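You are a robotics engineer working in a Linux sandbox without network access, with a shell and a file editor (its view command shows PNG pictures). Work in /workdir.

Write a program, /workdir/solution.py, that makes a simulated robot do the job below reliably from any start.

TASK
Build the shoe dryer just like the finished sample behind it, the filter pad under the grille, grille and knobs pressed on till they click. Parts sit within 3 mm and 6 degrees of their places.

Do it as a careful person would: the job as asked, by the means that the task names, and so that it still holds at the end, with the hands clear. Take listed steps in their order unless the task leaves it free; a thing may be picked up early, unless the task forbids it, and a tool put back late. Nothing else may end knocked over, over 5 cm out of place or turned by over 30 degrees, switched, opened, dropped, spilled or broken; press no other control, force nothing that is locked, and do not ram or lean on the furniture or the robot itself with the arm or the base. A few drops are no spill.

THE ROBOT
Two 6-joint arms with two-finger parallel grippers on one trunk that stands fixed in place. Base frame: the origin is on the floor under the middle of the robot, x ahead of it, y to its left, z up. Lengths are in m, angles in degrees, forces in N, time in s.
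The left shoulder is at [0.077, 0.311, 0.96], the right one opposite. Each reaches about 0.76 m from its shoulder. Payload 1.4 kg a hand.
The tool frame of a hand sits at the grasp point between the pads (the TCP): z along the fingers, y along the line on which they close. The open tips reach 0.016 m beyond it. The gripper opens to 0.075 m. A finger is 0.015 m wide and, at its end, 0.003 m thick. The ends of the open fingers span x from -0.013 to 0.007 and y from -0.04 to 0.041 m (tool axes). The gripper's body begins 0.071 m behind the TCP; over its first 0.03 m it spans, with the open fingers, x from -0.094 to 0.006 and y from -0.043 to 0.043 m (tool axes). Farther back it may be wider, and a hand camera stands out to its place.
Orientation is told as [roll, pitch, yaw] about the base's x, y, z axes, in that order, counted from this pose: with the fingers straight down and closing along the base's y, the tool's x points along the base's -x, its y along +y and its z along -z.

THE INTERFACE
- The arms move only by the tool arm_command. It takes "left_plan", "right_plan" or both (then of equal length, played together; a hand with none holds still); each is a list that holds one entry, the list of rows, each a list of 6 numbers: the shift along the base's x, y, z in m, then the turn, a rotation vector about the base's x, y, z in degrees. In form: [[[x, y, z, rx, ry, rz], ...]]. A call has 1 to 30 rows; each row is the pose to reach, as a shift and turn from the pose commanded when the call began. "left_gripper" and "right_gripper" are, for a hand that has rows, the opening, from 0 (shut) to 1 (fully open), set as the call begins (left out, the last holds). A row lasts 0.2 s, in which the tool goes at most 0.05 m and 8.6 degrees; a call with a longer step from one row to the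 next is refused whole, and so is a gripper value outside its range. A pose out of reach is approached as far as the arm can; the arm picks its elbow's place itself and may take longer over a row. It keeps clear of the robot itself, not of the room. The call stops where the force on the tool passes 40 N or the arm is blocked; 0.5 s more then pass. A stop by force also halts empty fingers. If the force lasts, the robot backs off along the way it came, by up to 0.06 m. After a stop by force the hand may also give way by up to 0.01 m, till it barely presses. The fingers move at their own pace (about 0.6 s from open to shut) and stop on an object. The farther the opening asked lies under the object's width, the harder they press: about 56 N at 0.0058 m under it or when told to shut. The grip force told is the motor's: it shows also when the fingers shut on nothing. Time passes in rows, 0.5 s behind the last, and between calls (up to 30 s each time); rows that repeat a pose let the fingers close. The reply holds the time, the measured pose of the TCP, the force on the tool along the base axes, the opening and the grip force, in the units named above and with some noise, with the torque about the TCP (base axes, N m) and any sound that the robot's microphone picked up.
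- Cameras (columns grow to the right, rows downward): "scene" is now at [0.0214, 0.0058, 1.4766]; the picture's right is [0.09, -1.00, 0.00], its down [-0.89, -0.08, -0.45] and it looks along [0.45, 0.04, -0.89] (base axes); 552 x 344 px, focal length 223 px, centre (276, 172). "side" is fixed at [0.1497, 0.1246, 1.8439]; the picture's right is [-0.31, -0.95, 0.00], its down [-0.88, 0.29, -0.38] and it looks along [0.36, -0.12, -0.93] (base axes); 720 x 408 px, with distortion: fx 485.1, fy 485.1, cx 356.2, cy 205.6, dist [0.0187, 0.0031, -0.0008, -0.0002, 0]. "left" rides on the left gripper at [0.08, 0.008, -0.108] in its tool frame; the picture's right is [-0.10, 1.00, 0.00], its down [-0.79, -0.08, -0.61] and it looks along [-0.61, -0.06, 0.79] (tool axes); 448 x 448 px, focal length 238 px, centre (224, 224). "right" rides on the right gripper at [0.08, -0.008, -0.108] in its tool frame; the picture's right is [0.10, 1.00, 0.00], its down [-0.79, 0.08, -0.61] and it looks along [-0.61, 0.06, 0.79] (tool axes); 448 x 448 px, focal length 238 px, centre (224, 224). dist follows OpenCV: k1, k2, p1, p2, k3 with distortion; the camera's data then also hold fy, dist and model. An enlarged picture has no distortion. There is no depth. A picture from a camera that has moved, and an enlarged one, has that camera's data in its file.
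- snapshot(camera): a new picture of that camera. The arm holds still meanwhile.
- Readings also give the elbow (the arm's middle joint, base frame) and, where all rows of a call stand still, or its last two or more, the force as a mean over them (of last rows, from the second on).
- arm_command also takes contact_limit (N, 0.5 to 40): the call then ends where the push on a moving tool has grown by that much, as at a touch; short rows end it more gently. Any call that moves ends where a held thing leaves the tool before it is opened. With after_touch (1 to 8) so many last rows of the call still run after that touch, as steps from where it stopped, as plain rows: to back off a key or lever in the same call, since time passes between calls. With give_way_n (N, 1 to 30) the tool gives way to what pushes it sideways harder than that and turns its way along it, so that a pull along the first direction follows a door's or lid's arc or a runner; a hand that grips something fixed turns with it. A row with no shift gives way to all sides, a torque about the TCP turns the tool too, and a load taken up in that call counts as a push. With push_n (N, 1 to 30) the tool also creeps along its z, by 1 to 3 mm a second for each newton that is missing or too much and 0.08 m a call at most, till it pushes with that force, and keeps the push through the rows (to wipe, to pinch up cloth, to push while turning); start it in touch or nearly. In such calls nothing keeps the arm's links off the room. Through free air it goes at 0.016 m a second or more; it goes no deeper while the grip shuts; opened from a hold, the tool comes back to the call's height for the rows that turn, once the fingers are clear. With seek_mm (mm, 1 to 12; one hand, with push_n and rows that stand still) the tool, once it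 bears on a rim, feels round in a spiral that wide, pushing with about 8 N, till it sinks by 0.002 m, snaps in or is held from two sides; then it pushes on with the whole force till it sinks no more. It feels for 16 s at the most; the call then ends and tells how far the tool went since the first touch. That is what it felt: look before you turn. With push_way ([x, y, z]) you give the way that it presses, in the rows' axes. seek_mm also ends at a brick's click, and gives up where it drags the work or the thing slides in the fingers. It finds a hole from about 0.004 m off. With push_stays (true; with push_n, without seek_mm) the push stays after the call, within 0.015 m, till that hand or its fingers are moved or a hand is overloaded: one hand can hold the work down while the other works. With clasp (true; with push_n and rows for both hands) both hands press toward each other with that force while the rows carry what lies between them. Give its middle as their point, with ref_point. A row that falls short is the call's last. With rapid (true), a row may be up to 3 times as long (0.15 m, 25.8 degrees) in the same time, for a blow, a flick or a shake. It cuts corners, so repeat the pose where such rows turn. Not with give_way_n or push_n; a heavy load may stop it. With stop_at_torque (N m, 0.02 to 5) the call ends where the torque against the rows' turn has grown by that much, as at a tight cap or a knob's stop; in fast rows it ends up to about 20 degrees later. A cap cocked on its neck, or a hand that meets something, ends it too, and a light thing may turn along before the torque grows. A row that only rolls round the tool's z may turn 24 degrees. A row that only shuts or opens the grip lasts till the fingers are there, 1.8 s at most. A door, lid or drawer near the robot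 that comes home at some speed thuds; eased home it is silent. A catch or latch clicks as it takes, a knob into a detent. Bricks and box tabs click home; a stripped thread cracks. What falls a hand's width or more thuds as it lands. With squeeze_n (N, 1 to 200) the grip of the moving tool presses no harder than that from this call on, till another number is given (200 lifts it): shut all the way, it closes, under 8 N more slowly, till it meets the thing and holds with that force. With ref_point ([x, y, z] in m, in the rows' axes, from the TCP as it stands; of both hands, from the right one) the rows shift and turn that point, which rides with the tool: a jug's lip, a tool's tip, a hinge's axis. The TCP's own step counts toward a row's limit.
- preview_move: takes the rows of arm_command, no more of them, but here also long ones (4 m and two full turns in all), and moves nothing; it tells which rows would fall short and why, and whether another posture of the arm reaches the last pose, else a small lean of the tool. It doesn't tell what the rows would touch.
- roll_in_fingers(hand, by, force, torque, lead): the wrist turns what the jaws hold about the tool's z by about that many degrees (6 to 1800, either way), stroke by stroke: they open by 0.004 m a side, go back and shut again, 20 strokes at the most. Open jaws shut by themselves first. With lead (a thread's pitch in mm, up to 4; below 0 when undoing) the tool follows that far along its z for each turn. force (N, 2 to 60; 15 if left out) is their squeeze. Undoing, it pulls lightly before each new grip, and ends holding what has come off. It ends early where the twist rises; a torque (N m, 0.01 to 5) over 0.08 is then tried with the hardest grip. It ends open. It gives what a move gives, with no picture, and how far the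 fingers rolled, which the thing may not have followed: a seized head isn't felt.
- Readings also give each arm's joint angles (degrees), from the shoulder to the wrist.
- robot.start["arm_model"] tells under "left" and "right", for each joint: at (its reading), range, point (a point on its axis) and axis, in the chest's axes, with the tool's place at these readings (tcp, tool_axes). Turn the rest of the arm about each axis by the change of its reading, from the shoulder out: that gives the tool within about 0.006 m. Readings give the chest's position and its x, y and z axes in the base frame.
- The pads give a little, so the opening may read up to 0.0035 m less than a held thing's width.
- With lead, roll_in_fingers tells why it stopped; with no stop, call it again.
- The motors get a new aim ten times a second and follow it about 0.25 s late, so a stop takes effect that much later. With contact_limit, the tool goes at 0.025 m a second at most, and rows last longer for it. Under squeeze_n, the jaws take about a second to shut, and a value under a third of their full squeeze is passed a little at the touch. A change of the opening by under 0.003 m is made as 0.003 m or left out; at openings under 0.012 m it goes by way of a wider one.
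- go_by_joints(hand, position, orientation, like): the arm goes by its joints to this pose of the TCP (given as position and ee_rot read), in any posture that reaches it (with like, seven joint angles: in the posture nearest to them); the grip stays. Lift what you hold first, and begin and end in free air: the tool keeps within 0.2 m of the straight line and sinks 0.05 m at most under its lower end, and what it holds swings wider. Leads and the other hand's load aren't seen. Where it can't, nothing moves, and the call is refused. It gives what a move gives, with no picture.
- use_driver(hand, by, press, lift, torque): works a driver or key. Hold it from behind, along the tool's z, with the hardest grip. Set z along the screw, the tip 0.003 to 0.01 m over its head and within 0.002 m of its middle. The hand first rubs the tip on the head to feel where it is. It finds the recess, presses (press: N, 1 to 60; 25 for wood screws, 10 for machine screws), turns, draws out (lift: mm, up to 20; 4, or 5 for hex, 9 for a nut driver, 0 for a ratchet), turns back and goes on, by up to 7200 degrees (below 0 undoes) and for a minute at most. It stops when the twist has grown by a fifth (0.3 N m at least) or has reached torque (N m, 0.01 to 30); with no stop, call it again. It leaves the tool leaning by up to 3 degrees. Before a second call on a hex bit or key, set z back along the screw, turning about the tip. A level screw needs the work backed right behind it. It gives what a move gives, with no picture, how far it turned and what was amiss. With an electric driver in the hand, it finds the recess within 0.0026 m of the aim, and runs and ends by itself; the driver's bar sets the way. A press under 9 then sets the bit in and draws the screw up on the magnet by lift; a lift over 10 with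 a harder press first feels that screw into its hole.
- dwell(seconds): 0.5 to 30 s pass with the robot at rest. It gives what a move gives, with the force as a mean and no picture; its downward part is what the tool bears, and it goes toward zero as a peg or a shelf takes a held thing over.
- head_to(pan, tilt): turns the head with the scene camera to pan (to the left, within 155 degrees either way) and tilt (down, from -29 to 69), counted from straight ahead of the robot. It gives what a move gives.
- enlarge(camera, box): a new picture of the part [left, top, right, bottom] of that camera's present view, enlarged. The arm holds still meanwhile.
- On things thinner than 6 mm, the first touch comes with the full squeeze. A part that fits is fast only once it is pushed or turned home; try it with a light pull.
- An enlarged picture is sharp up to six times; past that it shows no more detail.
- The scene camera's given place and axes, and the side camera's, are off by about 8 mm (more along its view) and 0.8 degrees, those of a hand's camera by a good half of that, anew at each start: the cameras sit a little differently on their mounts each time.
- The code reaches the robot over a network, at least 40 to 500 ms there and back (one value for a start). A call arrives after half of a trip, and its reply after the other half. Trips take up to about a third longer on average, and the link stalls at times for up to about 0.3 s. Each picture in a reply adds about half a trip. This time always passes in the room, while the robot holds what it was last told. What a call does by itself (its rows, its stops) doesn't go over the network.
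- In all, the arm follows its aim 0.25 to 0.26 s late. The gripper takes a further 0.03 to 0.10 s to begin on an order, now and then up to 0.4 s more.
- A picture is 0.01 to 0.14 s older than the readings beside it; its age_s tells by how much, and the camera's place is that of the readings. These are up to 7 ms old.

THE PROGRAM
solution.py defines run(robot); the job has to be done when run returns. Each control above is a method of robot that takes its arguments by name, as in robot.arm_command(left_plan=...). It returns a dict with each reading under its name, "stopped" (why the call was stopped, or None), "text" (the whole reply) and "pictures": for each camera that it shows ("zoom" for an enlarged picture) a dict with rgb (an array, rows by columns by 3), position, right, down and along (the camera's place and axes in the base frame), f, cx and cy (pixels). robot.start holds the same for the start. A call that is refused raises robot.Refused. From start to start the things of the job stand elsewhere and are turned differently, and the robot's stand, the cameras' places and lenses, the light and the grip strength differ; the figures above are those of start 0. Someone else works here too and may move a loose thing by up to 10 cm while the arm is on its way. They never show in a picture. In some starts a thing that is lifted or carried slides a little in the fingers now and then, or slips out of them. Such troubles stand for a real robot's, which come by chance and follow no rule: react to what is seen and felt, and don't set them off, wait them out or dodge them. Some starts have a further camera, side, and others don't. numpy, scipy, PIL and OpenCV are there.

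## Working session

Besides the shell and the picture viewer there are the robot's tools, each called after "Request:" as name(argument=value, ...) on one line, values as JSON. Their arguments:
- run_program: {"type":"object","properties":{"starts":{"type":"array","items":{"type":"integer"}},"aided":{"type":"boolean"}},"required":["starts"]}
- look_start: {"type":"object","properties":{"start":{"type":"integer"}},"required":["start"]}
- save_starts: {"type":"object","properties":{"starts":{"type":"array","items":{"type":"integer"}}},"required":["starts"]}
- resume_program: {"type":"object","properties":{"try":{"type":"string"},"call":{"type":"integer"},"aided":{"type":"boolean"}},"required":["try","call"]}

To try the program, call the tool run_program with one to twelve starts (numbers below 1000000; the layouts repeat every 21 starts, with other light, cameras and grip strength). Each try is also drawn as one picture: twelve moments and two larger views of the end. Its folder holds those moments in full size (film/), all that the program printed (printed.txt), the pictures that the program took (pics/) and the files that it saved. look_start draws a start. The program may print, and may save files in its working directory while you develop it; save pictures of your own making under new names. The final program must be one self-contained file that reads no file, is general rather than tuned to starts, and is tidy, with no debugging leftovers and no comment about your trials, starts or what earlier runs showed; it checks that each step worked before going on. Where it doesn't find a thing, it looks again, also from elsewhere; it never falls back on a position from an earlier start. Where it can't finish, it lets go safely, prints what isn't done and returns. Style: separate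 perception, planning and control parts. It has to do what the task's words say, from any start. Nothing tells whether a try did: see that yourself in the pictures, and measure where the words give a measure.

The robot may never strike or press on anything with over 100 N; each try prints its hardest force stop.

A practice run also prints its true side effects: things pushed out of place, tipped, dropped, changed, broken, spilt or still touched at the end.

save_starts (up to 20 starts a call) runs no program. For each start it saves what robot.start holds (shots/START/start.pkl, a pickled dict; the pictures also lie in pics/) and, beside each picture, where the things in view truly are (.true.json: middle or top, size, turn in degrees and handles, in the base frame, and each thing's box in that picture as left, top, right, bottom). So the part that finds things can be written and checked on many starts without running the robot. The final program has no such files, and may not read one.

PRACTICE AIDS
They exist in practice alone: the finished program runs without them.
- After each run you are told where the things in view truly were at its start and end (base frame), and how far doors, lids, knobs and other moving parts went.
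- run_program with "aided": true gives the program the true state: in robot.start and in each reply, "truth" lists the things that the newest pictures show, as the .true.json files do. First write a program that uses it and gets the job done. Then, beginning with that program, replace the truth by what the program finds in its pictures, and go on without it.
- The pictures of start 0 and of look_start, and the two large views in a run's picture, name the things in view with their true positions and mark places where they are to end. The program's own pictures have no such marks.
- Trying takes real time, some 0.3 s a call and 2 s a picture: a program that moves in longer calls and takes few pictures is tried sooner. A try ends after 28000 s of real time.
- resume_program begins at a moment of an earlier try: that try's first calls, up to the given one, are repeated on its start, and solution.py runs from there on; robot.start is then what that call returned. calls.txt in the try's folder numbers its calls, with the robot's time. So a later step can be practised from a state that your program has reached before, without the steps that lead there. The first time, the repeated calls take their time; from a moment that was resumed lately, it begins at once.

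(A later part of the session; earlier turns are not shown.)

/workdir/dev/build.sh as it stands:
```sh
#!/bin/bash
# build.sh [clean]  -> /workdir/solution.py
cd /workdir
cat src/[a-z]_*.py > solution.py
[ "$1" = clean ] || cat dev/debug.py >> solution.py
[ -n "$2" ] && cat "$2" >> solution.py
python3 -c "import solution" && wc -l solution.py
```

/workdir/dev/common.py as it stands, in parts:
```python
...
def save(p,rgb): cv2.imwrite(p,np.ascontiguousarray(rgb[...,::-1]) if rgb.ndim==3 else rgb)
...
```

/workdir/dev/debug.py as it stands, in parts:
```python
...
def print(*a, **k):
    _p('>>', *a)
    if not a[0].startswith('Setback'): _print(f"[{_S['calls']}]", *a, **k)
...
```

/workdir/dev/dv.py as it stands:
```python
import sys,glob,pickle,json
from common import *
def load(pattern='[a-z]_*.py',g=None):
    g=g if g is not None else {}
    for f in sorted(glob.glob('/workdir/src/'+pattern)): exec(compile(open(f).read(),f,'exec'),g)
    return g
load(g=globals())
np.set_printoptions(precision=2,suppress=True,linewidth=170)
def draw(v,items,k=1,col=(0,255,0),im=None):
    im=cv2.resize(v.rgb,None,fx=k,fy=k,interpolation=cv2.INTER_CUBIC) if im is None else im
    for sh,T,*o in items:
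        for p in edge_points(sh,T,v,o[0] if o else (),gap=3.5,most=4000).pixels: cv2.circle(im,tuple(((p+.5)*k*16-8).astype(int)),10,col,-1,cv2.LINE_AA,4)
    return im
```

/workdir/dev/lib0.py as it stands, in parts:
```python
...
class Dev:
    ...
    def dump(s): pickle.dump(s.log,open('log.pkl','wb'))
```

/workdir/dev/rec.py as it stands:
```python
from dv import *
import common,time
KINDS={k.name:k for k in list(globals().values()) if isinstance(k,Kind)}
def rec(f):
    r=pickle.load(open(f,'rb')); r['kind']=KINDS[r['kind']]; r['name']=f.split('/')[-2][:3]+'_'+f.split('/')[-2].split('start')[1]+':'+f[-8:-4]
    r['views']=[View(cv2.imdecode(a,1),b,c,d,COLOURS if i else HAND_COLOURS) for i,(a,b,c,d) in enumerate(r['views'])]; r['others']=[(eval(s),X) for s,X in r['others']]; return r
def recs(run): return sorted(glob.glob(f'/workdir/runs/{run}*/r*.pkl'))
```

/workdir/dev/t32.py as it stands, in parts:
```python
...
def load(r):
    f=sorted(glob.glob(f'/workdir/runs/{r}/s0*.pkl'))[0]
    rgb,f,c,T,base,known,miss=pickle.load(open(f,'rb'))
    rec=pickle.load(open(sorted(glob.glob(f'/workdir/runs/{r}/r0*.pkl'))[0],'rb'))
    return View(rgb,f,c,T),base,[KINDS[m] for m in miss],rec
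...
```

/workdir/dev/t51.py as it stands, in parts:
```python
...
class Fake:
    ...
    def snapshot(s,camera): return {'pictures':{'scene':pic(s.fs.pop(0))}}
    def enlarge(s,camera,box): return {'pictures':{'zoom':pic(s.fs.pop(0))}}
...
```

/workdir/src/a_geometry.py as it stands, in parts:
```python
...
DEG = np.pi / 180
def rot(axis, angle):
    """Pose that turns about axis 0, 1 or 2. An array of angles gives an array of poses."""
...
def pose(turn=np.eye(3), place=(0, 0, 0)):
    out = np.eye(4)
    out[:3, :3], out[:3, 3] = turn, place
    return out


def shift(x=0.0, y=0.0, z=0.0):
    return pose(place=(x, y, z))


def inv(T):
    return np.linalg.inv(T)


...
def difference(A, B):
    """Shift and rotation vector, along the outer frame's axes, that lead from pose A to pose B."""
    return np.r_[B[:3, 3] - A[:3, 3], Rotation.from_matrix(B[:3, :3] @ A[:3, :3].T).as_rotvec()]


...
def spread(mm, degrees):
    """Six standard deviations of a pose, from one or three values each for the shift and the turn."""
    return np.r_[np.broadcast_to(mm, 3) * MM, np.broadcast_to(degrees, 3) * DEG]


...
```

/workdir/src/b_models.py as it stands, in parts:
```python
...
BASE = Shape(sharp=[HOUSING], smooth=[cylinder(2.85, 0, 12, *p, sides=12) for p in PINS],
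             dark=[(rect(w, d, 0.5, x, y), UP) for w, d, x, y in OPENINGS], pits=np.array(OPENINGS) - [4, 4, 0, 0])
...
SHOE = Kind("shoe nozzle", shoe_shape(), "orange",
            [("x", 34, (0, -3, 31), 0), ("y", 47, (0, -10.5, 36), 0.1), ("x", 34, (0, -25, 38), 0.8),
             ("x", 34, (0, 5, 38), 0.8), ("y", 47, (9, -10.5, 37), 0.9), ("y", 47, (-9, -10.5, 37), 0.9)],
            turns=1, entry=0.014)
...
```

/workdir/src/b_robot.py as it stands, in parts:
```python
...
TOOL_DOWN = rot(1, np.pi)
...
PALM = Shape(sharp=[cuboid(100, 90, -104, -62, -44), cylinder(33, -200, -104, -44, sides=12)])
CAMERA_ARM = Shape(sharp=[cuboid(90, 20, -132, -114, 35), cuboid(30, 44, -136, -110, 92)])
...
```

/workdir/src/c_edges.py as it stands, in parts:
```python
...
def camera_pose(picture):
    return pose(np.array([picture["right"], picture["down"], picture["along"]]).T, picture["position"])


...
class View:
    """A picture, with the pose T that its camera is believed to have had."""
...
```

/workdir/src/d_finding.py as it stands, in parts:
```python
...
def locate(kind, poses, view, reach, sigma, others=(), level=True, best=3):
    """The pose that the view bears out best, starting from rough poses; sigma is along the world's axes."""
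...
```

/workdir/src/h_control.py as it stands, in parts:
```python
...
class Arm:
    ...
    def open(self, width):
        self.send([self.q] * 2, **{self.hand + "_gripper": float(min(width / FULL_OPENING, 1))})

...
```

```bash
cd /workdir/dev && cat > t53.py <<'E'
from rec import *
np.set_printoptions(precision=4,suppress=True,linewidth=200)
for n in (352,359,383,386,389):
    r=rec(f'/workdir/runs/031_start56/r{n:04d}.pkl')
    print(n,r['T'][:3,3],r['views'][0].T[:3,3],r['views'][0].T[:3,2],[ (X[:3,3],X[:3,2]) for s,X in r['others'] if s is PALM])
E
python3 t53.py; grep -n tips ../runs/031_start56/log.txt; for r in 43 46 47 50 51 53 54 60 61; do grep 'calib [lr]' ../runs/031_start$r/log.txt | sed 's/.*res \[[^]]*\]//' | cut -c1-130; done; cat ../src/g_planning.py
```

```text
352 [0.7521 0.1537 0.745 ] [0.5806 0.1519 0.8365] [ 0.9752 -0.0376  0.2181] [(array([0.7204, 0.1523, 0.8724]), array([ 0.9051,  0.0192, -0.4248]))]
359 [0.7541 0.1572 0.7435] [0.6093 0.1458 0.7978] [0.9736 0.0315 0.2259] [(array([0.7484, 0.1561, 0.8348]), array([ 0.9049,  0.0824, -0.4177]))]
383 [0.7437 0.1633 0.744 ] [0.6044 0.2571 0.8295] [ 0.77  -0.549  0.325] [(array([0.7176, 0.1836, 0.8806]), array([ 0.7995, -0.507 , -0.3221]))]
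386 [0.7471 0.1634 0.7435] [0.6289 0.2475 0.7709] [ 0.7589 -0.5826  0.2908] [(array([0.7407, 0.1689, 0.8172]), array([ 0.772 , -0.5267, -0.3558]))]
389 [0.7497 0.1626 0.7431] [0.6275 0.2407 0.7711] [ 0.787  -0.5451  0.2887] [(array([0.7431, 0.1677, 0.8171]), array([ 0.7991, -0.4834, -0.3574]))]
4:[28] tips left (array([1.2, -0.3, 3.5]), array([0.2, 0.1, 2.1]))
6:[43] tips right (array([-0.7, 0.9, 1.9]), array([-0. , 0.2, 1.1]))
 [-0.3 -1.2 0.1 -1.6 1.2 4.2 0.1 -0.2 -0.2 -21.8 -6.2 -10.9 0.2 -0.2 -0.1 0.6 -4. 1.4 -0. 0.2 0.] [104.8 99.1 96.4]
 [-0.3 -0.2 0.6 3. -0.9 -1.8 0.7 -0.1 -0.1 2.4 6.2 -0.3 -0.1 -0.2 -0.1 -1.2 0.6 2.3 0.1 -0. 0.3] [106.6 99.1 95.]
 [0.5 0.2 1. -1.6 -0.8 1.2 0.6 -0.1 0.1 -1.2 -4.3 20.9 0.3 -0.2 0.2 2. 1.8 1.9 0.3 0.4 -0.] [104.5 97.9 97.9]
 [-0.3 0.2 0.4 1.5 -1.5 -4.8 -0.2 0.1 0.2 8.3 6.9 13.7 -0.2 -0.2 -0.1 -2. -0.8 -8.1 -0.2 -0.1 0.] [104.5 98.6 97.2]
 [0.3 0.2 0.3 4.1 -0. 0.3 0.6 -0.5 -0.2 14.7 -13.8 3.9 0.1 -0.1 0.1 5.3 -2.8 7. 0.3 0.3 0.2] [106.2 98. 96.4]
 [-1. 0.2 0.3 -3.3 3. -1.5 0.3 0. 0. -14.5 -13.7 6.1 -0.2 -0.1 -0.4 -2.5 -2.2 -11.5 0. 0. 0.3] [102.7 98.9 98.5]
 [1.1 0.9 0.1 0.3 -0.5 -1.5 0.6 -0.1 -0. -8.6 4.4 3.9 0.1 -0.1 0.5 5.2 0.3 -0.7 -0.5 -0. -0.] [106.8 98.8 95.1]
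 [0.8 -0.3 1.9 2.6 -1. -3.7 -0.4 0.7 0.6 21.6 11.2 4. -0. -0. 0.3 4.8 -3.8 3.2 0.3 -0.4 -0.2] [103.9 98.8 97.5]
 [-0.2 -0.2 0.8 -1. 0.1 0.8 0.6 0.4 0.5 -0.8 2.2 9.5 0.3 -0.2 -0.1 1.9 0.3 2.5 0.2 -0.7 0.2] [99.4 99.2 101.4]
 [-0.4 0.5 -0.1 5.7 0.5 3.2 0.1 -0.2 -0. 16.9 -2.1 1.9 -0.3 -0.1 -0.2 1.1 -1. 3.6 0.4 -0.3 0.1] [95.3 99.2 106.]
 [-0.4 -0.9 0.2 -0.1 1.1 0.8 1.3 -0.1 -0.2 10.9 -7. 3.3 0.1 -0.2 -0.2 -0.4 -0.2 -1.7 0.2 -0.5 -0.3] [105. 99.2 96.3]
 [0.1 -0.2 0.2 -0.4 -2.5 -1.7 0.6 0.1 0. 6.3 -0.1 8.6 -0.1 -0. 0. 2.2 -2.2 9.3 0.4 -0.3 0.] [104.5 99. 96.8]
 [0.9 1.5 -2.9 9.4 2.4 0.4 0.4 -1.6 -0.4 27.9 -8.8 -8.6 -0. 0.1 0.4 1.6 -2.3 5.2 -0.1 0.2 0.1] [102.4 98.7 99.]
 [0.3 -0.2 -0.5 -2.6 -0.9 -1.8 0.7 -0.1 -0. 3.4 4.6 0.3 -0.1 -0. 0.1 0. 3.7 2.3 -0.2 -0.6 0.1] [102.2 98.9 99.]
 [0.6 0.1 0.7 1.4 -2.2 -1.6 0.3 -0.1 -0.2 0.3 0.8 1. 0.4 -0.2 0.3 -2.2 -2.3 8.4 0. 0.5 -0.4] [103. 99.2 97.9]
 [-0. -0.1 0.8 3. -0.2 1.9 0.3 0. 0.1 10.1 -2.7 -0.1 0. -0. -0. -0.5 0.4 9.3 -0.1 0.1 -0.] [103.5 99. 97.7]
 [0.6 0.4 0.6 0.1 -0.8 -0.6 0.3 0. 0.1 5.5 -4.3 9.9 0.2 -0.2 0.3 -2.7 -2.1 3.1 0.5 0.3 -0.2] [107.6 98.4 94.8]
 [0.2 0.2 -0.1 5.1 -0.8 -2.1 0.5 -0.4 -0.2 22.8 -2.1 2.2 -0. -0.1 0.1 3.6 -4.6 2.8 0.2 0.5 -0.1] [101.1 99. 99.9]
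# ======================================================================================================
# Planning
# ======================================================================================================

PICK_GAP, RELEASE_GAP = 0.010, 0.004   # between each open finger and the part
LIFT = 0.03                            # height over the rim or the table from which a part is lowered
TIGHT, ROOMY = 0.005, 0.016            # clearances that are just enough, and comfortable
MOVE_COST = 1.0
MOST_MOVES, MOST_FAILURES = 70, 10   # in all, and for each kind of part


class Obstacles:
    """Boxes round (shape, pose, trust) triples. A well known thing may be approached closer by its trust."""

    def __init__(self, things):
        self.boxes = [(T @ shift(*(solid.min(0) + solid.max(0)) / 2), np.ptp(solid, axis=0) / 2, trust)
                      for shape, T, trust in things for solid in shape.solids]

    @classmethod
    def of(cls, scene, without=(), more=(), seated=()):
        loose = scene.loose
        parts = [(part.kind.shape, part.T, 0 if part in loose else 0.003) for part in scene.parts if part not in without]
        parts += [(shape, T, 0.003) for shape, T in seated] + [(shape, T, 0) for shape, T in scene.sample]
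        rough = [(shape, T, -0.01) for shape, T in [(TRUNK, np.eye(4)), *more]]
        return cls([(TABLE, scene.base, 0.004), (BASE, scene.base, 0.004), *parts, *rough])

    def gaps(self, spheres, far=0.06):
        """Clearance from each box (columns) of each set of spheres (rows), up to `far`."""
        middles = spheres[..., :3].mean(1)
        extents = (norm(spheres[..., :3] - middles[:, None]) + spheres[..., 3]).max(1)
        gaps = np.full((len(spheres), len(self.boxes)), far)
        for k, (T, half, trust) in enumerate(self.boxes):
            into = inv(T)
            near = np.flatnonzero(norm(np.maximum(abs(apply(into, middles)) - half, 0)) < extents + far)
            beyond = abs(apply(into, spheres[near, :, :3].reshape(-1, 3))) - half
            distance = norm(np.maximum(beyond, 0)) + np.minimum(beyond.max(1), 0)
            gaps[near, k] = np.minimum((distance.reshape(spheres[near].shape[:2]) - spheres[near, :, 3]).min(1) + trust, far)
        return gaps


def opening_for(width, gap):
    return np.minimum(width + 2 * gap, FULL_OPENING)


def approach_of(tool):
    """The direction in which the tool comes to a part: halfway between downward and along the fingers."""
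    return unit(tool[..., :3, 2] - UP)


def backed_off(kind, T, tool):
    """The tool, withdrawn from a part at T until the fingers are well clear of it."""
    way = -approach_of(tool)
    corners = apply(T, kind.shape.corners) - (tool @ shift(z=PINCH))[..., None, :3, 3]
    length = (corners * way[..., None, :]).sum(-1).max(-1) + 0.03
    out = tool.copy()
    out[..., :3, 3] += way * length[..., None]
    return out


def grasp_costs(kind, places, models, obstacles, grasps, seating=False, useful=True):
    """How awkward it is for each arm to take or leave a part with each grasp: an array (place, arm, grasp)."""
    grasps, widths, own = grasps
    costs = np.full((len(places), len(models), len(grasps)), np.inf)
    hands = hand_spheres(opening_for(widths, RELEASE_GAP if seating else PICK_GAP))
    palms = Obstacles([(kind.shape, np.eye(4), 0.003)]).gaps(carried(grasps, hand_spheres(widths + 0.03)), ROOMY)

    # First what depends on the part's stance alone: the fingers point downward and stay above its foot.
    stances, stance = np.unique(places[:, 2, :3].round(4), axis=0, return_inverse=True)
    spheres, ups = carried(grasps, hands), np.einsum("si,gij->sgj", stances, grasps[:, :3, :3])
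    feet = (stances @ kind.shape.points.T).min(1, keepdims=True)
    above = np.array([(spheres[..., :3] @ up - spheres[..., 3]).min(1) for up in stances]) > feet - 0.012
    handy = above & (ups[..., 2] < -np.cos(76 * DEG)) & (abs(ups[..., 1]) < 0.6) & (palms.min(1) > TIGHT) & useful
    p, g = np.nonzero(handy[stance.ravel()])
    tools = (shift(z=kind.drop * seating) @ places)[p] @ grasps[g]
    keep = np.max([model.slack(model.joints(tools)) for model in models], axis=0) > DEG
    p, g, tools = p[keep], g[keep], tools[keep]

    gaps = obstacles.gaps(carried(tools, hands[g]), ROOMY)
    keep = gaps.min(1) > TIGHT
    p, g, tools, gaps = p[keep], g[keep], tools[keep], gaps[keep]
    lift = LIFT + (kind.entry - kind.drop) * seating
    press = 0.05 if kind.clicks and seating else 0.005
    keys = np.stack([tools, shift(z=lift) @ tools, backed_off(kind, places[p], tools), shift(z=-press) @ tools])
    slack = np.array([model.slack(model.joints(keys)).min(0) for model in models])
    for T in (keys[1], keys[2], (keys[0] + keys[2]) / 2):
        gaps = np.minimum(gaps, obstacles.gaps(carried(T, hands[g]), ROOMY))
    gaps = np.c_[gaps, palms[g]]
    crowding = ((1 - gaps / ROOMY) ** 2).sum(1) * 1.5
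    tilt = np.arccos(-keys[0, :, 2, 2].clip(-1, 1))
    cost = crowding + (0.5 if seating else 0.2) * (tilt / (55 * DEG)) ** 3 + own[g] / 2
    sights = np.linspace(apply(keys[2], LENS[None]), (keys[0] @ shift(z=PINCH))[:, None, :3, 3], 10, axis=1)[:, :8, 0]
    cost += 1 - obstacles.gaps(np.dstack([sights, np.zeros(sights.shape[:2])]), 0.01).min(1).clip(0) / 0.01
    if seating and kind.clicks:
        cost += (tilt / (46 * DEG)) ** 6
    for k, model in enumerate(models):
        fits = np.flatnonzero((slack[k] > DEG) & (gaps.min(1) > TIGHT))
        fits = fits[obstacles.gaps(model.link_spheres(model.joints(keys[0, fits])), ROOMY).min(1) > 2 * TIGHT]
        cramp = sum(np.maximum(1 - slack[k, fits] / (wanted * DEG), 0) ** 2 for wanted in (20, 10))
        costs[p[fits], k, g[fits]] = cost[fits] + cramp
    return costs


def table_spots(scene):
    """Places on the table among those of the loose parts, since nothing else is known of the table's extent."""
    feet = apply(inv(scene.base), np.array([middle_of(part.kind.shape, part.T) for part in scene.parts]))
    hull = ConvexHull(np.vstack([feet[:, :2], rect(0.5, 0.3, 0)[:, :2]])).equations
    grid = np.mgrid[-0.6:0.6:0.02, -0.3:0.3:0.02].reshape(2, -1).T
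    behind = (grid[:, 1] > -0.02) & (abs(grid[:, 0]) < 0.2 + grid[:, 1])
    grid = grid[((grid @ hull[:, :2].T + hull[:, 2]).max(1) < 0.005) & ~behind]
    return apply(scene.base, np.c_[grid, np.full(len(grid), -BASE_HEIGHT * MM)])


def stages(scene, part, stances, avoid, most, turns):
    """Poses at free spots of the table where a part can be left for the time being."""
    spots = scene.spots if avoid is None else scene.spots[norm((scene.spots - avoid)[:, :2]) > 0.17]
    heights = np.array([shift(z=z) for z in (0.02, 0.07, 0.12)])
    room = Obstacles.of(scene, [part]).gaps(carried(heights, np.c_[spots, np.zeros(len(spots))]).swapaxes(0, 1), 0.12)
    room = room[:, 1:].min(1) - norm(part.kind.shape.high - part.kind.shape.middle) * 0.7
    chosen = []
    while len(chosen) < most and room.max(initial=0) > 0.025:
        chosen.append(spots[room.argmax()])
        room[norm(spots - chosen[-1]) < 0.07] = 0
    poses = [shift(*spot) @ turn @ stance for spot in chosen for turn in rot(2, turns * DEG) for stance in stances]
    return np.reshape(poses, (-1, 4, 4))


def halts_for(scene, part, avoid):
    """Stages for a part on its way. One that has fallen may need some at which it is only half set up."""
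    kind = part.kind
    if kind.is_upright(part.T):
        return stages(scene, part, kind.rests[:1], avoid, 16, np.arange(0, 360 / kind.turns, 15))
    now = kind.uprightness(part.T)
    rests = [rest for rest in kind.rests if kind.uprightness(rest) > now + 0.3 or rest is kind.rests[0]]
    return stages(scene, part, [*rests, kind.rest_like(part.T)], avoid, 6, np.arange(0, 360, 24))


@dataclass
class Move:
    """One arm takes a part and leaves it at `place`, which is in its seat or, without one, on the table."""
    cost: float
    part: Part = None
    arm: int = 0
    grasp: np.ndarray = None
    width: float = 0.0
    place: np.ndarray = None
    seat: Seat = None
    skewed: bool = False


def reluctance(scene, kind, tools):
    """Extra cost of tool poses like those of moves that have failed."""
    cost = np.zeros(tools.shape[:-2])
    for failed in (T for other, *ends in scene.failures if other is kind for T in ends):
        as_slanted = tools[..., 2, :3] @ failed[2, :3] > np.cos(4 * DEG)
        alike = np.einsum("...ij,ij", tools[..., :3, :3], failed[:3, :3]) > 1 + 2 * np.cos(18 * DEG)
        cost += 0.15 * as_slanted + 0.5 * alike * (norm(tools[..., :3, 3] - failed[:3, 3]) < 0.015)
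    return cost


def pick_costs(scene, models, part, obstacles, grasps):
    costs = grasp_costs(part.kind, part.T[None], models, obstacles, grasps)[0]
    return costs + reluctance(scene, part.kind, part.T @ grasps[0])


def is_remote(scene, models, part):
    """Tells whether a part is much easier to take with a far grasp than with a proper one."""
    obstacles = Obstacles.of(scene, [part])
    proper = pick_costs(scene, models, part, obstacles, part.kind.grasps).min()
    return proper > MOVE_COST and proper > pick_costs(scene, models, part, obstacles, part.kind.far_grasps).min() + MOVE_COST


def first_move(scene, models, part, seat, ignoring=(), avoid=None, skewed=False):
    """The first move of the cheapest series that takes a part to a seat or, without one, to a free spot."""
    kind, obstacles = part.kind, Obstacles.of(scene, [part, *ignoring])
    grasps = kind.far_grasps if skewed else kind.grasps
    start = pick_costs(scene, models, part, obstacles, grasps) + MOVE_COST
    places, to_go = np.empty((0, 4, 4)), np.empty((0,) + start.shape)
    if seat:
        places = scene.base @ seat.place @ kind.twins
        to_go = grasp_costs(kind, places, models, obstacles, grasps, seating=True)
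        to_go += reluctance(scene, kind, places[:, None] @ grasps[0])[:, None]
    if not np.isfinite(start).any() or (seat and not np.isfinite(to_go).any()):
        return Move(np.inf)
    seated = len(places)
    if not seat or (start + to_go).min() > start.min() + to_go.min() + MOVE_COST:
        halts, useful = halts_for(scene, part, avoid), np.isfinite(np.r_[start[None], to_go]).any((0, 1))
        if not kind.is_upright(part.T):
            useful = np.arange(len(useful)) % 2 == 0
        onward = halting = grasp_costs(kind, halts, models, obstacles, grasps, useful=useful)
        if seat:
            onward = np.full_like(halting, np.inf)
            for _ in range(3):
                held = np.concatenate([to_go, onward]).min(0)
                onward = halting + MOVE_COST + (halting + held).min((1, 2), keepdims=True)
        places, to_go = np.concatenate([places, halts]), np.concatenate([to_go, onward])
    total = start + to_go
    if not np.isfinite(total).any():
        return Move(np.inf)
    p, arm, g = np.unravel_index(total.argmin(), total.shape)
    return Move(total.min(), part, arm, grasps[0][g], grasps[1][g], places[p], seat if p < seated else None, skewed)


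def clearing_move(scene, models, part, seat=None, depth=2):
    """A move that takes something out of the way of a part's move."""
    for spot in [part.T[:3, 3]] + ([(scene.base @ seat.place)[:3, 3]] if seat else []):
        near = sorted((other for other in scene.loose if other is not part and norm(other.T[:3, 3] - spot) < 0.22),
                      key=lambda other: norm(other.T[:3, 3] - spot))
        if not (near and first_move(scene, models, part, seat, ignoring=near).part):
            continue
        for other in near:
            if first_move(scene, models, part, seat, ignoring=[o for o in near if o is not other]).part:
                near = [o for o in near if o is not other]
        for other in near:
            move = first_move(scene, models, other, None, avoid=spot)
            if not move.part and depth > 1:
                move = clearing_move(scene, models, other, depth=depth - 1)
            if move.part:
                return move
    return Move(np.inf)


def rescue_move(scene, models, move):
    """A move that fetches a part which the given move would wall in."""
    now = Obstacles.of(scene, scene.loose)
    then = Obstacles.of(scene, scene.loose, seated=[(move.part.kind.shape, move.place)])
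    for part in scene.loose:
        if part is not move.part and norm(part.T[:3, 3] - move.place[:3, 3]) < 0.3:
            before, after = (grasp_costs(part.kind, part.T[None], models, obstacles, part.kind.grasps).min()
                             for obstacles in (now, then))
            if after > before + 0.6:
                rescue = first_move(scene, models, part, None)
                rescue = rescue if rescue.part else clearing_move(scene, models, part)
                if rescue.part:
                    return rescue
    return Move(np.inf)


def next_move(scene, models):
    """The next move: seats are filled in their order, as far as the parts are known and can be got at."""
    for seat in scene.seats:
        parts = [part for part in scene.loose if part.kind is seat.kind and seat.ready]
        parts = parts if scene.failed(seat.kind) < MOST_FAILURES else []
        moves = (first_move(scene, models, part, seat) for part in parts)
        move = min(moves, key=lambda move: move.cost, default=Move(np.inf))
        for part in parts:
            move = move if move.part else clearing_move(scene, models, part, seat)
            if move.part in (None, part) and is_remote(scene, models, part):
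                fetch = first_move(scene, models, part, None, skewed=True)
                move = fetch if fetch.part else move
        if move.seat:
            rescue = rescue_move(scene, models, move)
            return rescue if rescue.part else move
        if move.part:
            return move
    return None


def parked(model, outward=75, lean=-5):
    """Joint angles of an arm that is folded up and swung aside."""
    return np.array([np.clip(model.ahead / DEG + model.side * outward, -140, 140), lean, -5 - lean, 80, 0, 0]) * DEG


def hidden_by_arm(model, q, points, eye):
    things = model.things(q, FULL_OPENING)
    return np.any([hidden(apply(inv(T), points), (inv(T) @ eye)[:3, 3], shape) for shape, T in things], axis=0)


def out_of_sight(model, points, eye, swings=(75, 95)):
    """The parked pose in which an arm hides the fewest of the points from the eye."""
    poses = [parked(model, outward, lean) for lean in (-5, 15, 30) for outward in swings]
    return min(poses, key=lambda q: hidden_by_arm(model, q, points, eye).sum())


def viewpoints(model, target, obstacles, most):
    """Joint angles, as varied as can be, from which the hand's camera sees a point from a safe distance."""
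    x, y = target[:2] - shoulder_of(model.side)[:2, 3]
    for distances in ((0.24, 0.3), (0.38, 0.46)):
        cameras = [shift(*target) @ rot(2, np.arctan2(y, x) + around * DEG) @ rot(1, np.pi - slant * DEG) @ shift(z=-distance)
                   @ rot(2, (90 + roll) * DEG) @ rot(0, -12 * DEG)
                   for around in range(-60, 61, 20) for slant in (25, 40, 55) for distance in distances for roll in (-35, 0, 35)]
        q = model.joints_at(np.array(cameras))
        q = q[model.slack(q) > 12 * DEG]
        spheres = np.concatenate([carried(model.tool(q), hand_spheres(FULL_OPENING)), model.link_spheres(q)], -2)
        q = q[obstacles.gaps(spheres).min(1) > 0.05]
        if len(q) >= most:
            break
    chosen = [q[norm(q - q.mean(0)).argmin()]] if len(q) else []
    while 0 < len(chosen) < min(most, len(q)):
        chosen.append(q[norm(q[:, None] - chosen).min(1).argmax()])
    return chosen


def levelled(kind, T, level):
    """The nearest pose to T in which a part rests on a level top."""
    T = moved(T, np.r_[0, 0, 0, turn_between(T[:3, :3] @ kind.rest_like(T)[2, :3], UP)])
    return shift(z=level - kind.shape.lowest(T)) @ T


def squared(hold, grasp, skewed):
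    """A part's pose in the tool's frame once the closing fingers have centred it and turned it square to them."""
    if skewed:
        return hold
    pinch = hold @ grasp @ shift(z=PINCH)
    centred = moved(pinch, np.r_[0, -pinch[1, 3], 0, turn_between(pinch[:3, 1], (0, 1, 0))])
    return centred @ inv(pinch) @ hold


def placing_costs(scene, model, kind, hold, width, places, seating=False):
    """How awkward each place is for a part that is held in this way."""
    grasp = (inv(hold)[None], np.array([width]), np.zeros(1))
    return grasp_costs(kind, places, [model], Obstacles.of(scene), grasp, seating).ravel()


def resting_place(scene, model, kind, hold, width, tool):
    """The easiest place on the table to leave a held part: at rest if possible, else just above it in any way."""
    tilts = TOOL_DOWN @ rot(1, np.arange(-40, 61, 20) * DEG) @ hold
    for stances in (kind.rests, kind.stances(tilts[:, 2, :3], 0)):
        for lift in (0, 0.006, 0.012):
            places = shift(z=lift) @ stages(scene, Part(kind, tool @ hold), stances, None, 16, np.arange(0, 360, 15))
            costs = placing_costs(scene, model, kind, hold, width, places)
            costs += norm(places[:, :3, 3] - tool[:3, 3]) + 2 * np.array([not kind.is_upright(T) for T in places])
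            if np.isfinite(costs).any():
                return places[costs.argmin()]
    return None


def lookouts(things, models, point, eye, obstacles):
    """(arm's number, joint angles) for looking at a point, best first: unhindered, and across the eye's view."""
    def merit(option):
        camera = models[option[0]].camera(option[1])[:3, 3]
        spots = point + 0.015 * directions(20)
        covered = [hidden(apply(inv(T), spots), apply(inv(T), camera[None])[0], shape) for shape, T in things]
        across_view = norm(np.cross(unit(camera - point), unit(eye - point)))
        return min(across_view, 0.6) - 2 * np.any(covered, axis=0).mean() - 2 * norm(camera - point)

    options = [(k, q) for k, model in enumerate(models) for q in viewpoints(model, point, obstacles[k], 8)]
    return sorted(options, key=merit, reverse=True)


def laden(kind, hold, opening):
    """Spheres of a hand with a part in it."""
    skin = apply(hold, kind.shape.skin)
    return np.vstack([hand_spheres(opening), np.c_[skin, np.zeros(len(skin))]])


def way_length(model, a, b):
    tools = model.tool(np.linspace(a, b, 5))
    return norm(np.diff(tools[..., :3, 3], axis=0)).sum(0) + 0.1 * abs(a - b).max(-1)


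def route(model, start, goal, body, obstacles, margins=(0.03, 0.018, 0.009, 0.002)):
    """Joint angles to pass through from start to goal. `body` is spheres in the tool's frame."""
    ends = np.array([start, goal])
    raised = [shift(z=up) @ model.tool(ends) @ shift(z=-back) for up in (0, 0.04, 0.09, 0.16) for back in (0, 0.05, 0.11)]
    folded = [[q[0], lean * DEG, elbow * DEG, 50 * DEG, q[4] * keep, q[5] * keep]
              for q in ends for lean, elbow in ((0, 0), (25, -35)) for keep in (0, 1)]
    vias = np.vstack([model.joints(np.concatenate(raised[1:])), folded])
    nodes = np.vstack([ends, vias[model.slack(vias) > 0]])

    def clearance(q):
        spheres = np.concatenate([carried(model.tool(q), body), model.link_spheres(q)], -2)
        return obstacles.gaps(spheres).min(1)

    at_ends, tips = clearance(ends), model.tool(ends)[:, :3, 3]
    if at_ends[1] < -0.002:
        return None
    lengths = way_length(model, *np.broadcast_arrays(nodes[:, None], nodes[None]))
    for margin in margins:
        weights, checked = lengths + 0.02, set()
        while True:
            _, before = dijkstra(weights, indices=0, return_predecessors=True)
            if before[1] < 0:
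                break
            path = [1]
            while path[0] != 0:
                path.insert(0, before[path[0]])
            for a, b in set(zip(path, path[1:])) - checked:
                q = np.linspace(nodes[a], nodes[b], int(lengths[a, b] / 0.008) + 2)
                away = norm(model.tool(q)[:, None, :3, 3] - tips)
                if (clearance(q) < np.minimum(margin, (at_ends - 0.001 + 8 * margin * away).min(1))).any():
                    weights[a, b] = np.inf
                    break
                checked.add((a, b))
            else:
                return nodes[path]
    return None
```

```bash
cd /workdir && cat > solution.py <<'E'
import numpy as np, cv2
def run(robot):
    s=robot.start
    for k,v in s.items():
        if k.startswith('left') or k=='text': print(k,v)
    for cam in ('scene','side','left','right'):
        try:
            r=robot.snapshot(camera=cam); cv2.imwrite(f'v_{cam}.png',r['pictures'][cam]['rgb'][...,::-1])
        except Exception as e: print(cam,e)
    r=robot.enlarge(camera='scene',box=[130,60,314,175]); cv2.imwrite('v_zoom.png',r['pictures']['zoom']['rgb'][...,::-1])
E
```

```text
(no output)
```

Request:
resume_program(try="031_start56", call=358, aided=true)

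```text
start 56: the program ran to its end; ended at 673 s after 5 calls; force stops 0; side effects: none; picture: runs/032_start56/film.png
truly, at the start (base frame, m): long duct middle [0.534, 0.258, 0.807], turned 27.0 degrees; long duct middle [0.492, -0.115, 0.807], turned -114.0 degrees; short duct middle [0.756, 0.151, 0.787], turned -85.0 degrees; short duct middle [0.47, -0.047, 0.787], turned 48.0 degrees; shoe nozzle middle [0.783, -0.239, 0.763], turned -56.0 degrees; shoe nozzle middle [0.563, 0.149, 0.763], turned -175.0 degrees; mitten nozzle middle [0.578, 0.38, 0.769], turned 163.0 degrees; mitten nozzle middle [0.693, -0.255, 0.769], turned -91.0 degrees; filter pad middle [0.47, -0.193, 0.749], turned 143.0 degrees; cedar block middle [0.544, -0.346, 0.762], turned 106.0 degrees; filter grille middle [0.461, 0.044, 0.746], turned -21.0 degrees; heat knob middle [0.519, 0.329, 0.749], turned 29.0 degrees; timer knob middle [0.533, -0.419, 0.749], turned -145.0 degrees
truly, at the end (base frame, m): long duct middle [0.534, 0.258, 0.807], turned 27.0 degrees; long duct middle [0.479, -0.237, 0.807], turned -164.0 degrees; short duct middle [0.756, 0.151, 0.787], turned -85.0 degrees; short duct middle [0.65, -0.051, 0.817], turned 90.0 degrees; shoe nozzle middle [0.783, -0.239, 0.763], turned -56.0 degrees; shoe nozzle middle [0.534, 0.152, 0.763], turned -178.0 degrees; mitten nozzle middle [0.578, 0.38, 0.769], turned 163.0 degrees; mitten nozzle middle [0.693, -0.255, 0.769], turned -91.0 degrees; filter pad middle [0.588, 0.05, 0.779], turned 90.0 degrees; cedar block middle [0.588, -0.02, 0.792], turned 90.0 degrees; filter grille middle [0.588, 0.05, 0.796], turned 90.0 degrees; heat knob middle [0.588, -0.068, 0.8], turned 29.0 degrees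; timer knob middle [0.588, -0.118, 0.8], turned -25.0 degrees; dryer base middle [0.62, -0.02, 0.771], turned -90.0 degrees
text t: 669.8
left_position: [0.7609, 0.1557, 0.8143]
left_ee_rot: [6.0, -61.1, -0.5]
left_ft_force: [3.0, -0.8, -1.8]
left_ft_torque: [0.03, 0.11, 0.03]
left_grip_width: 0.052
left_grip_force: 0.0
left_joint angles: [15.6, 86.0, 0.0, 19.7, 14.9, 109.1, 7.6]
left_elbow: [0.333, 0.2241, 0.979]
right_position: [0.1254, -0.5483, 1.0603]
right_ee_rot: [-0.3, -14.9, -75.2]
right_ft_force: [0.4, -0.4, -0.6]
right_ft_torque: [-0.05, 0.02, 0.01]
right_grip_width: 0.0521
right_grip_force: 0.1
right_joint angles: [-75.0, -4.6, 0.0, 89.7, 80.0, 90.3, 0.1]
right_elbow: [0.06, -0.2991, 1.223]
left joints allow a turn about the tool's z of: [10.0, -110.0]
chest position: [0.0001, -0.0, 0.96]
chest axes: [[1.0, 0.0, 0.0], [0.0, 1.0, 0.0], [0.0, 0.0, 1.0]]
head pan, tilt: [-1.6, 47.3]
left_position [0.7609, 0.1557, 0.8143]
left_ee_rot [6.0, -61.1, -0.5]
left_ft_force [3.0, -0.8, -1.8]
left_ft_torque [0.03, 0.11, 0.03]
left_grip_width 0.052
left_grip_force 0.0
left_joint angles [15.6, 86.0, 0.0, 19.7, 14.9, 109.1, 7.6]
left_elbow [0.333, 0.2241, 0.979]
left joints allow a turn about the tool's z of [10.0, -110.0]
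```

```bash
cd /workdir && ls runs/032_start56 runs/032_start56/film; python3 -c "
import cv2,numpy as np,glob
fs=sorted(glob.glob('runs/032_start56/v_*.png'));print(fs)
ims=[cv2.imread(f) for f in fs];ims=[cv2.resize(i,None,fx=450/i.shape[0],fy=450/i.shape[0]) for i in ims]
w=max(sum(i.shape[1] for i in r) for r in (ims[:3],ims[3:]))
cv2.imwrite('v/a.png',np.vstack([np.pad(np.hstack(r),((0,0),(0,w-sum(i.shape[1] for i in r)),(0,0))) for r in (ims[:3],ims[3:])]))"
```

```text
runs/032_start56:
calls.txt
film
film.png
pics
printed.txt
solution.py
v_left.png
v_right.png
v_scene.png
v_side.png
v_zoom.png

runs/032_start56/film:
00_0s.png
01_33s.png
02_60s.png
03_99s.png
04_131s.png
05_170s.png
06_222s.png
07_280s.png
08_353s.png
09_463s.png
10_577s.png
11_673s.png
['runs/032_start56/v_left.png', 'runs/032_start56/v_right.png', 'runs/032_start56/v_scene.png', 'runs/032_start56/v_side.png', 'runs/032_start56/v_zoom.png']
```

View /workdir/v/a.png

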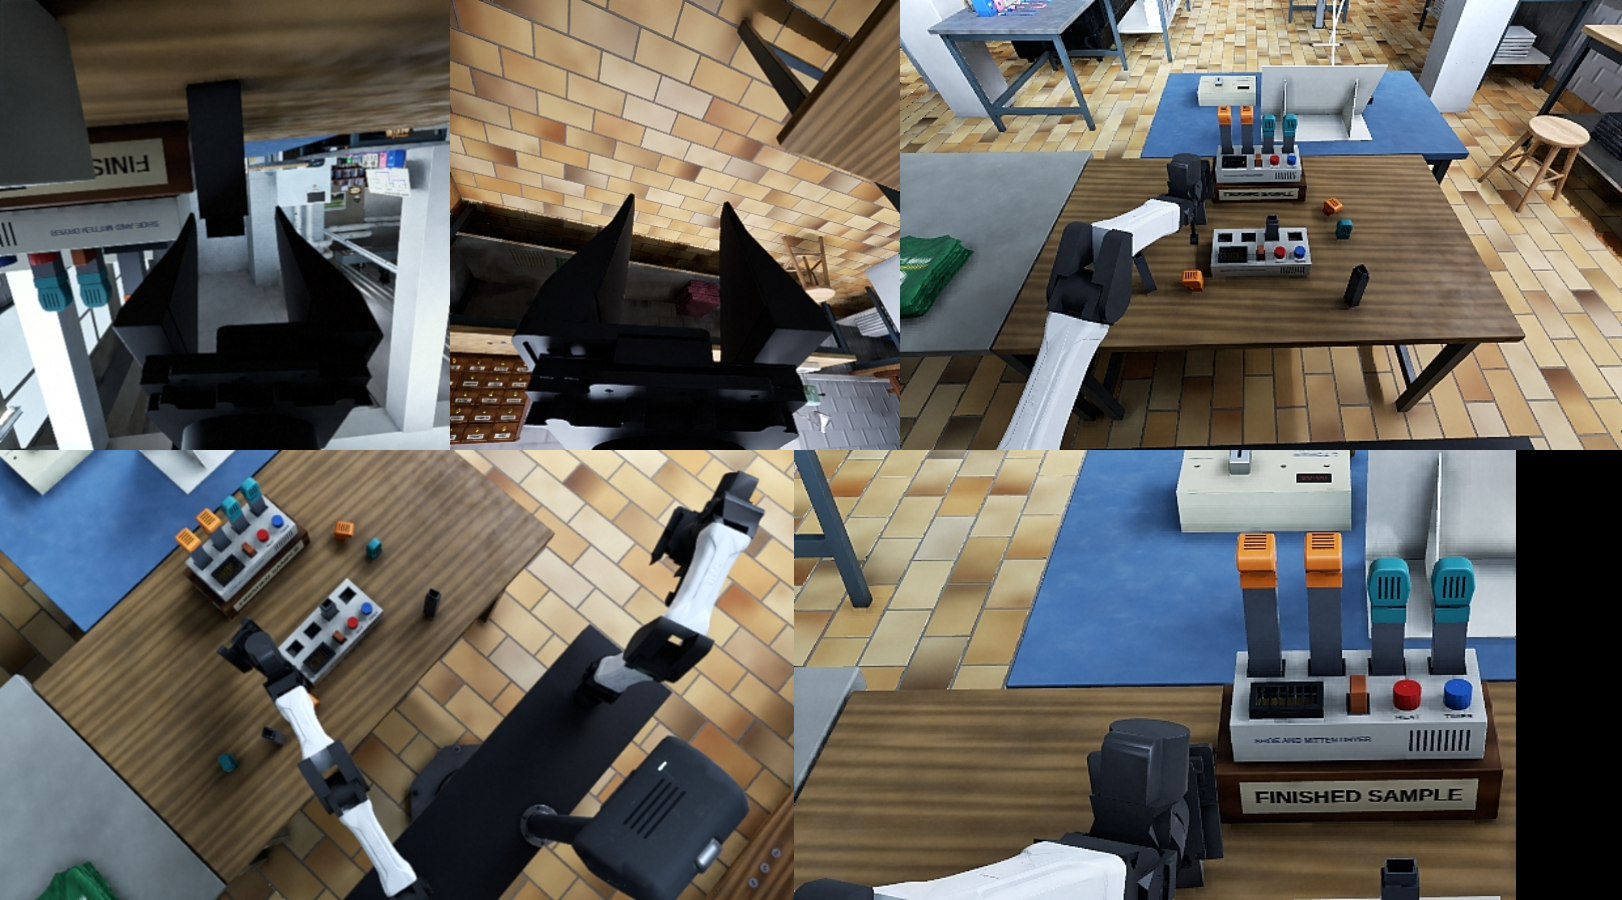

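```bash
cd /workdir && cat > solution.py <<'E'
import numpy as np, cv2, pickle
def run(robot):
    out={}
    out['scene']=robot.enlarge(camera='scene',box=[170,140,290,215])
    out['side']=robot.enlarge(camera='side',box=[180,140,320,250])
    out['left']=robot.snapshot(camera='left')
    out['lens']=robot.start
    pickle.dump(out,open('o.pkl','wb'))
E
```

```text
(no output)
```

Request:
resume_program(try="031_start56", call=353, aided=true)

```text
start 56: the program ran to its end; ended at 653 s after 3 calls; force stops 0; side effects: none; picture: runs/033_start56/film.png
truly, at the start (base frame, m): long duct middle [0.534, 0.258, 0.807], turned 27.0 degrees; long duct middle [0.492, -0.115, 0.807], turned -114.0 degrees; short duct middle [0.756, 0.151, 0.787], turned -85.0 degrees; short duct middle [0.47, -0.047, 0.787], turned 48.0 degrees; shoe nozzle middle [0.783, -0.239, 0.763], turned -56.0 degrees; shoe nozzle middle [0.563, 0.149, 0.763], turned -175.0 degrees; mitten nozzle middle [0.578, 0.38, 0.769], turned 163.0 degrees; mitten nozzle middle [0.693, -0.255, 0.769], turned -91.0 degrees; filter pad middle [0.47, -0.193, 0.749], turned 143.0 degrees; cedar block middle [0.544, -0.346, 0.762], turned 106.0 degrees; filter grille middle [0.461, 0.044, 0.746], turned -21.0 degrees; heat knob middle [0.519, 0.329, 0.749], turned 29.0 degrees; timer knob middle [0.533, -0.419, 0.749], turned -145.0 degrees
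truly, at the end (base frame, m): long duct middle [0.534, 0.258, 0.807], turned 27.0 degrees; long duct middle [0.479, -0.237, 0.807], turned -164.0 degrees; short duct middle [0.756, 0.151, 0.787], turned -85.0 degrees; short duct middle [0.65, -0.051, 0.817], turned 90.0 degrees; shoe nozzle middle [0.783, -0.239, 0.763], turned -56.0 degrees; shoe nozzle middle [0.563, 0.149, 0.763], turned -175.0 degrees; mitten nozzle middle [0.578, 0.38, 0.769], turned 163.0 degrees; mitten nozzle middle [0.693, -0.255, 0.769], turned -91.0 degrees; filter pad middle [0.588, 0.05, 0.779], turned 90.0 degrees; cedar block middle [0.588, -0.02, 0.792], turned 90.0 degrees; filter grille middle [0.588, 0.05, 0.796], turned 90.0 degrees; heat knob middle [0.588, -0.068, 0.8], turned 29.0 degrees; timer knob middle [0.588, -0.118, 0.8], turned -25.0 degrees; dryer base middle [0.62, -0.02, 0.771], turned -90.0 degrees
```

```bash
cd /workdir/dev && ./build.sh && cat > t54.py <<'E'
from rec import *
np.set_printoptions(precision=4,suppress=True,linewidth=200)
o=pickle.load(open('/workdir/runs/033_start56/o.pkl','rb')); s=o['lens']
print(s['text'][:420])
T=pose(Rotation.from_euler('xyz',s['left_ee_rot'],degrees=True).as_matrix(),s['left_position'])@TOOL_DOWN
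V=lambda p:View(p['rgb'],p['f'],(p['cx']-.5,p['cy']-.5),camera_pose(p))
v=V(o['left']['pictures']['left'])
D=shift(.756,.151,.74)@rot(2,-85*DEG)
f=locate(SHORT_DUCT,[D],v,.04,spread(15,4),level=False); print(f.score,f.T[:3,3],difference(D,f.T)/spread(1,1))
true=D@inv(f.T)@T; print('tool',true[:3,3],true[:3,2],'cam',(D@inv(f.T)@v.T)[:3,3])
ims=[draw(v,[(SHORT_DUCT.shape,f.T)])]
for k in ('scene','side'):
    w=V(o[k]['pictures']['zoom']); ims.append(w.rgb)
    ims.append(draw(w,[(CAMERA_ARM,true),(SHOE.shape,shift(.563,.149,.74)@rot(2,-175*DEG)),(BASE,shift(.62,-.02,.79)@rot(2,-90*DEG))]))
ims=[cv2.resize(i,None,fx=480/i.shape[0],fy=480/i.shape[0]) for i in ims]
rows=[ims[:3],ims[3:]]; W=max(sum(i.shape[1] for i in r) for r in rows)
save('/workdir/v/a.png',np.vstack([np.pad(np.hstack(r),((0,0),(0,W-sum(i.shape[1] for i in r)),(0,0))) for r in rows]))
E
python3 t54.py
```

```text
2686 solution.py
t: 650.5
left_position: [0.7597, 0.1525, 0.8282]
left_ee_rot: [5.1, -61.9, 0.0]
left_ft_force: [3.4, -1.0, -0.4]
left_ft_torque: [0.03, 0.11, 0.02]
left_grip_width: 0.052
left_grip_force: 0.0
left_joint angles: [15.8, 81.4, 0.0, 26.4, 12.0, 109.0, 7.8]
left_elbow: [0.33, 0.2231, 0.999]
right_position: [0.1257, -0.5485, 1.0604]
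right_ee_rot: [-0.3, -14.9, -75.1]
right_ft_force: [0.5, -0.5, -0.4]
right_ft_torque: [-0.0
0.555619478225708 [0.7661 0.1603 0.7448] [10.1293  9.3288  4.78    3.478   0.1977  0.4291]
tool [0.7492 0.1483 0.8237] [ 0.8808  0.0538 -0.4704] cam [0.6202 0.1473 0.8008]
```

View /workdir/v/a.png

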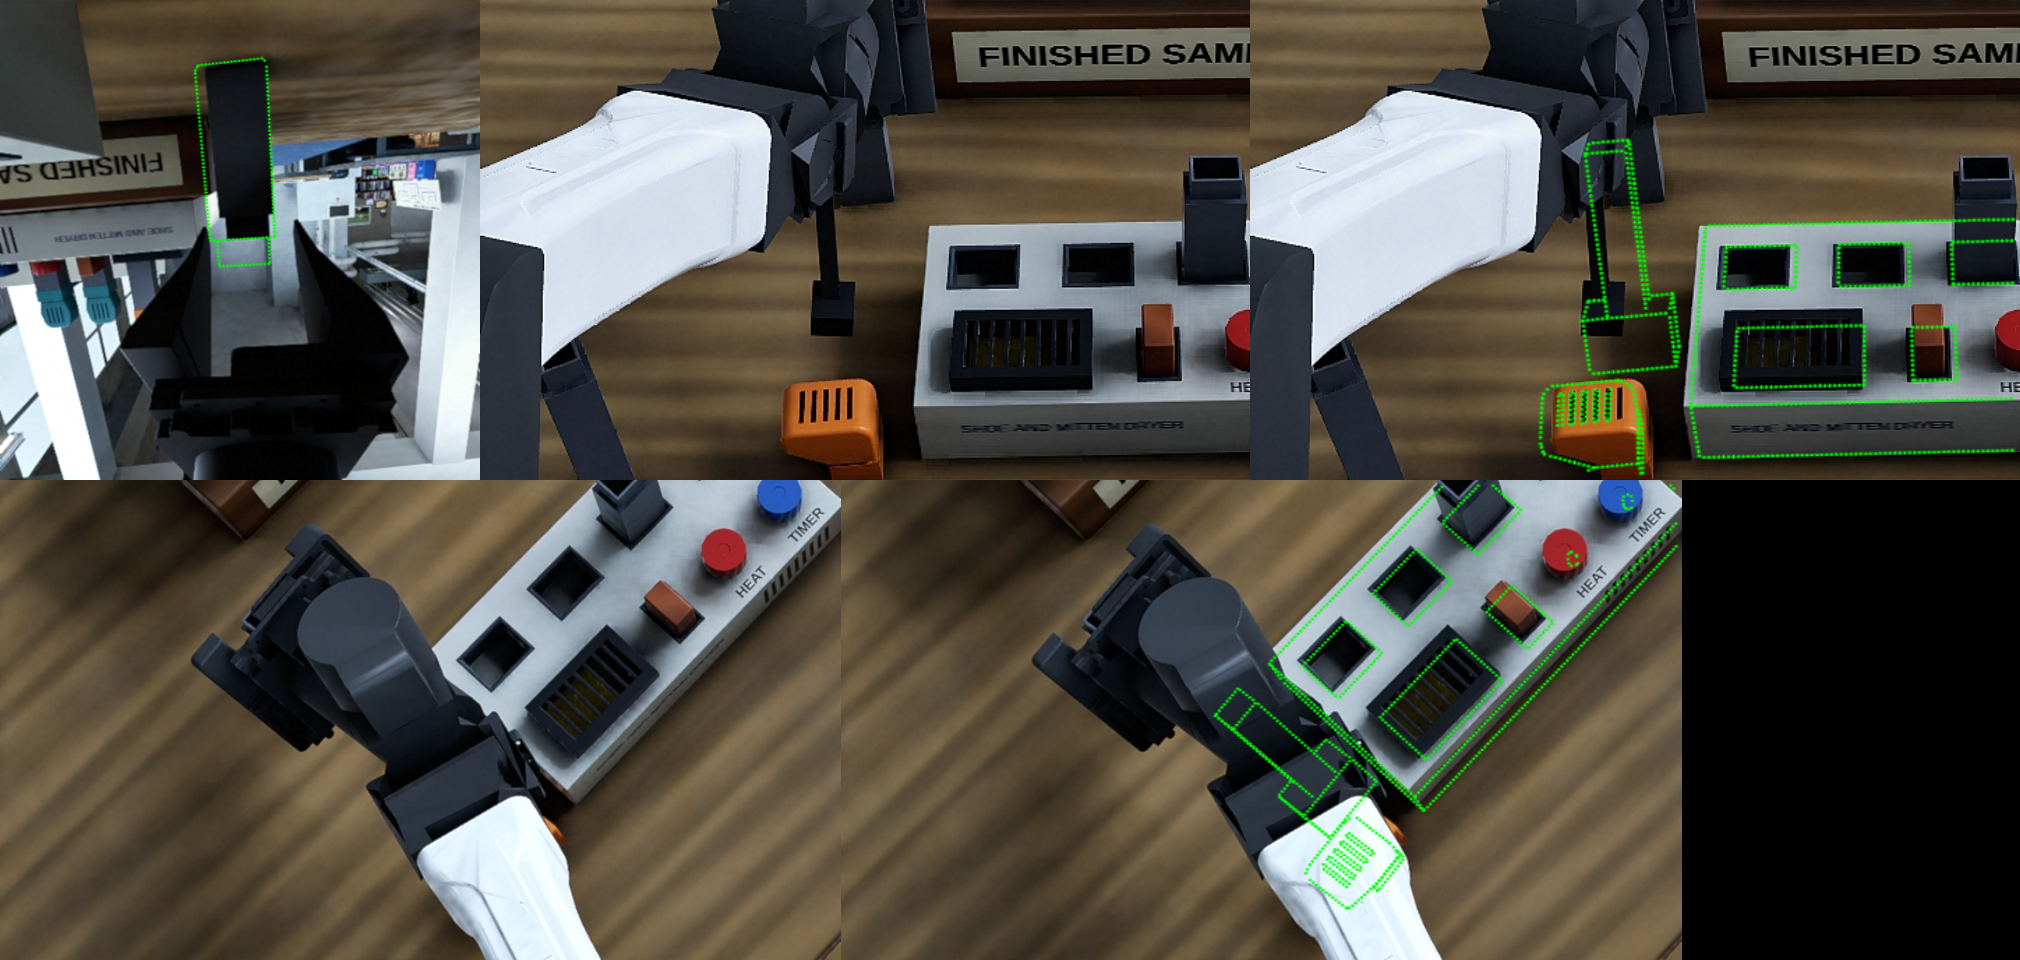

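```bash
cd /workdir/dev && cat > t54.py <<'E'
from rec import *
np.set_printoptions(precision=4,suppress=True,linewidth=200)
r=rec('/workdir/runs/031_start56/r0359.pkl'); v=r['views'][0]; print(v.f,v.size,v.centre)
best=None
for dx in (0,.02,.04,.06):
  for dz in (0,-.02,-.04):
    f=locate(SHORT_DUCT,[shift(dx,0,dz)@r['T']],v,.02,spread(15,3),r['others'],level=False)
    if best is None or f.score>best.score: best=f
print(best.score,difference(r['T'],best.T)/spread(1,1))
save('/workdir/v/a.png',np.hstack([draw(v,[(SHORT_DUCT.shape,best.T)]),draw(v,[(SHORT_DUCT.shape,r['T'])]+r['others'][:2])]))
E
python3 t54.py
```

```text
474.7 [448 448] [225.8 377.8]
0.8762557506561279 [-10.525    4.4118 -38.9407   1.8933   2.3643  -0.0393]
```

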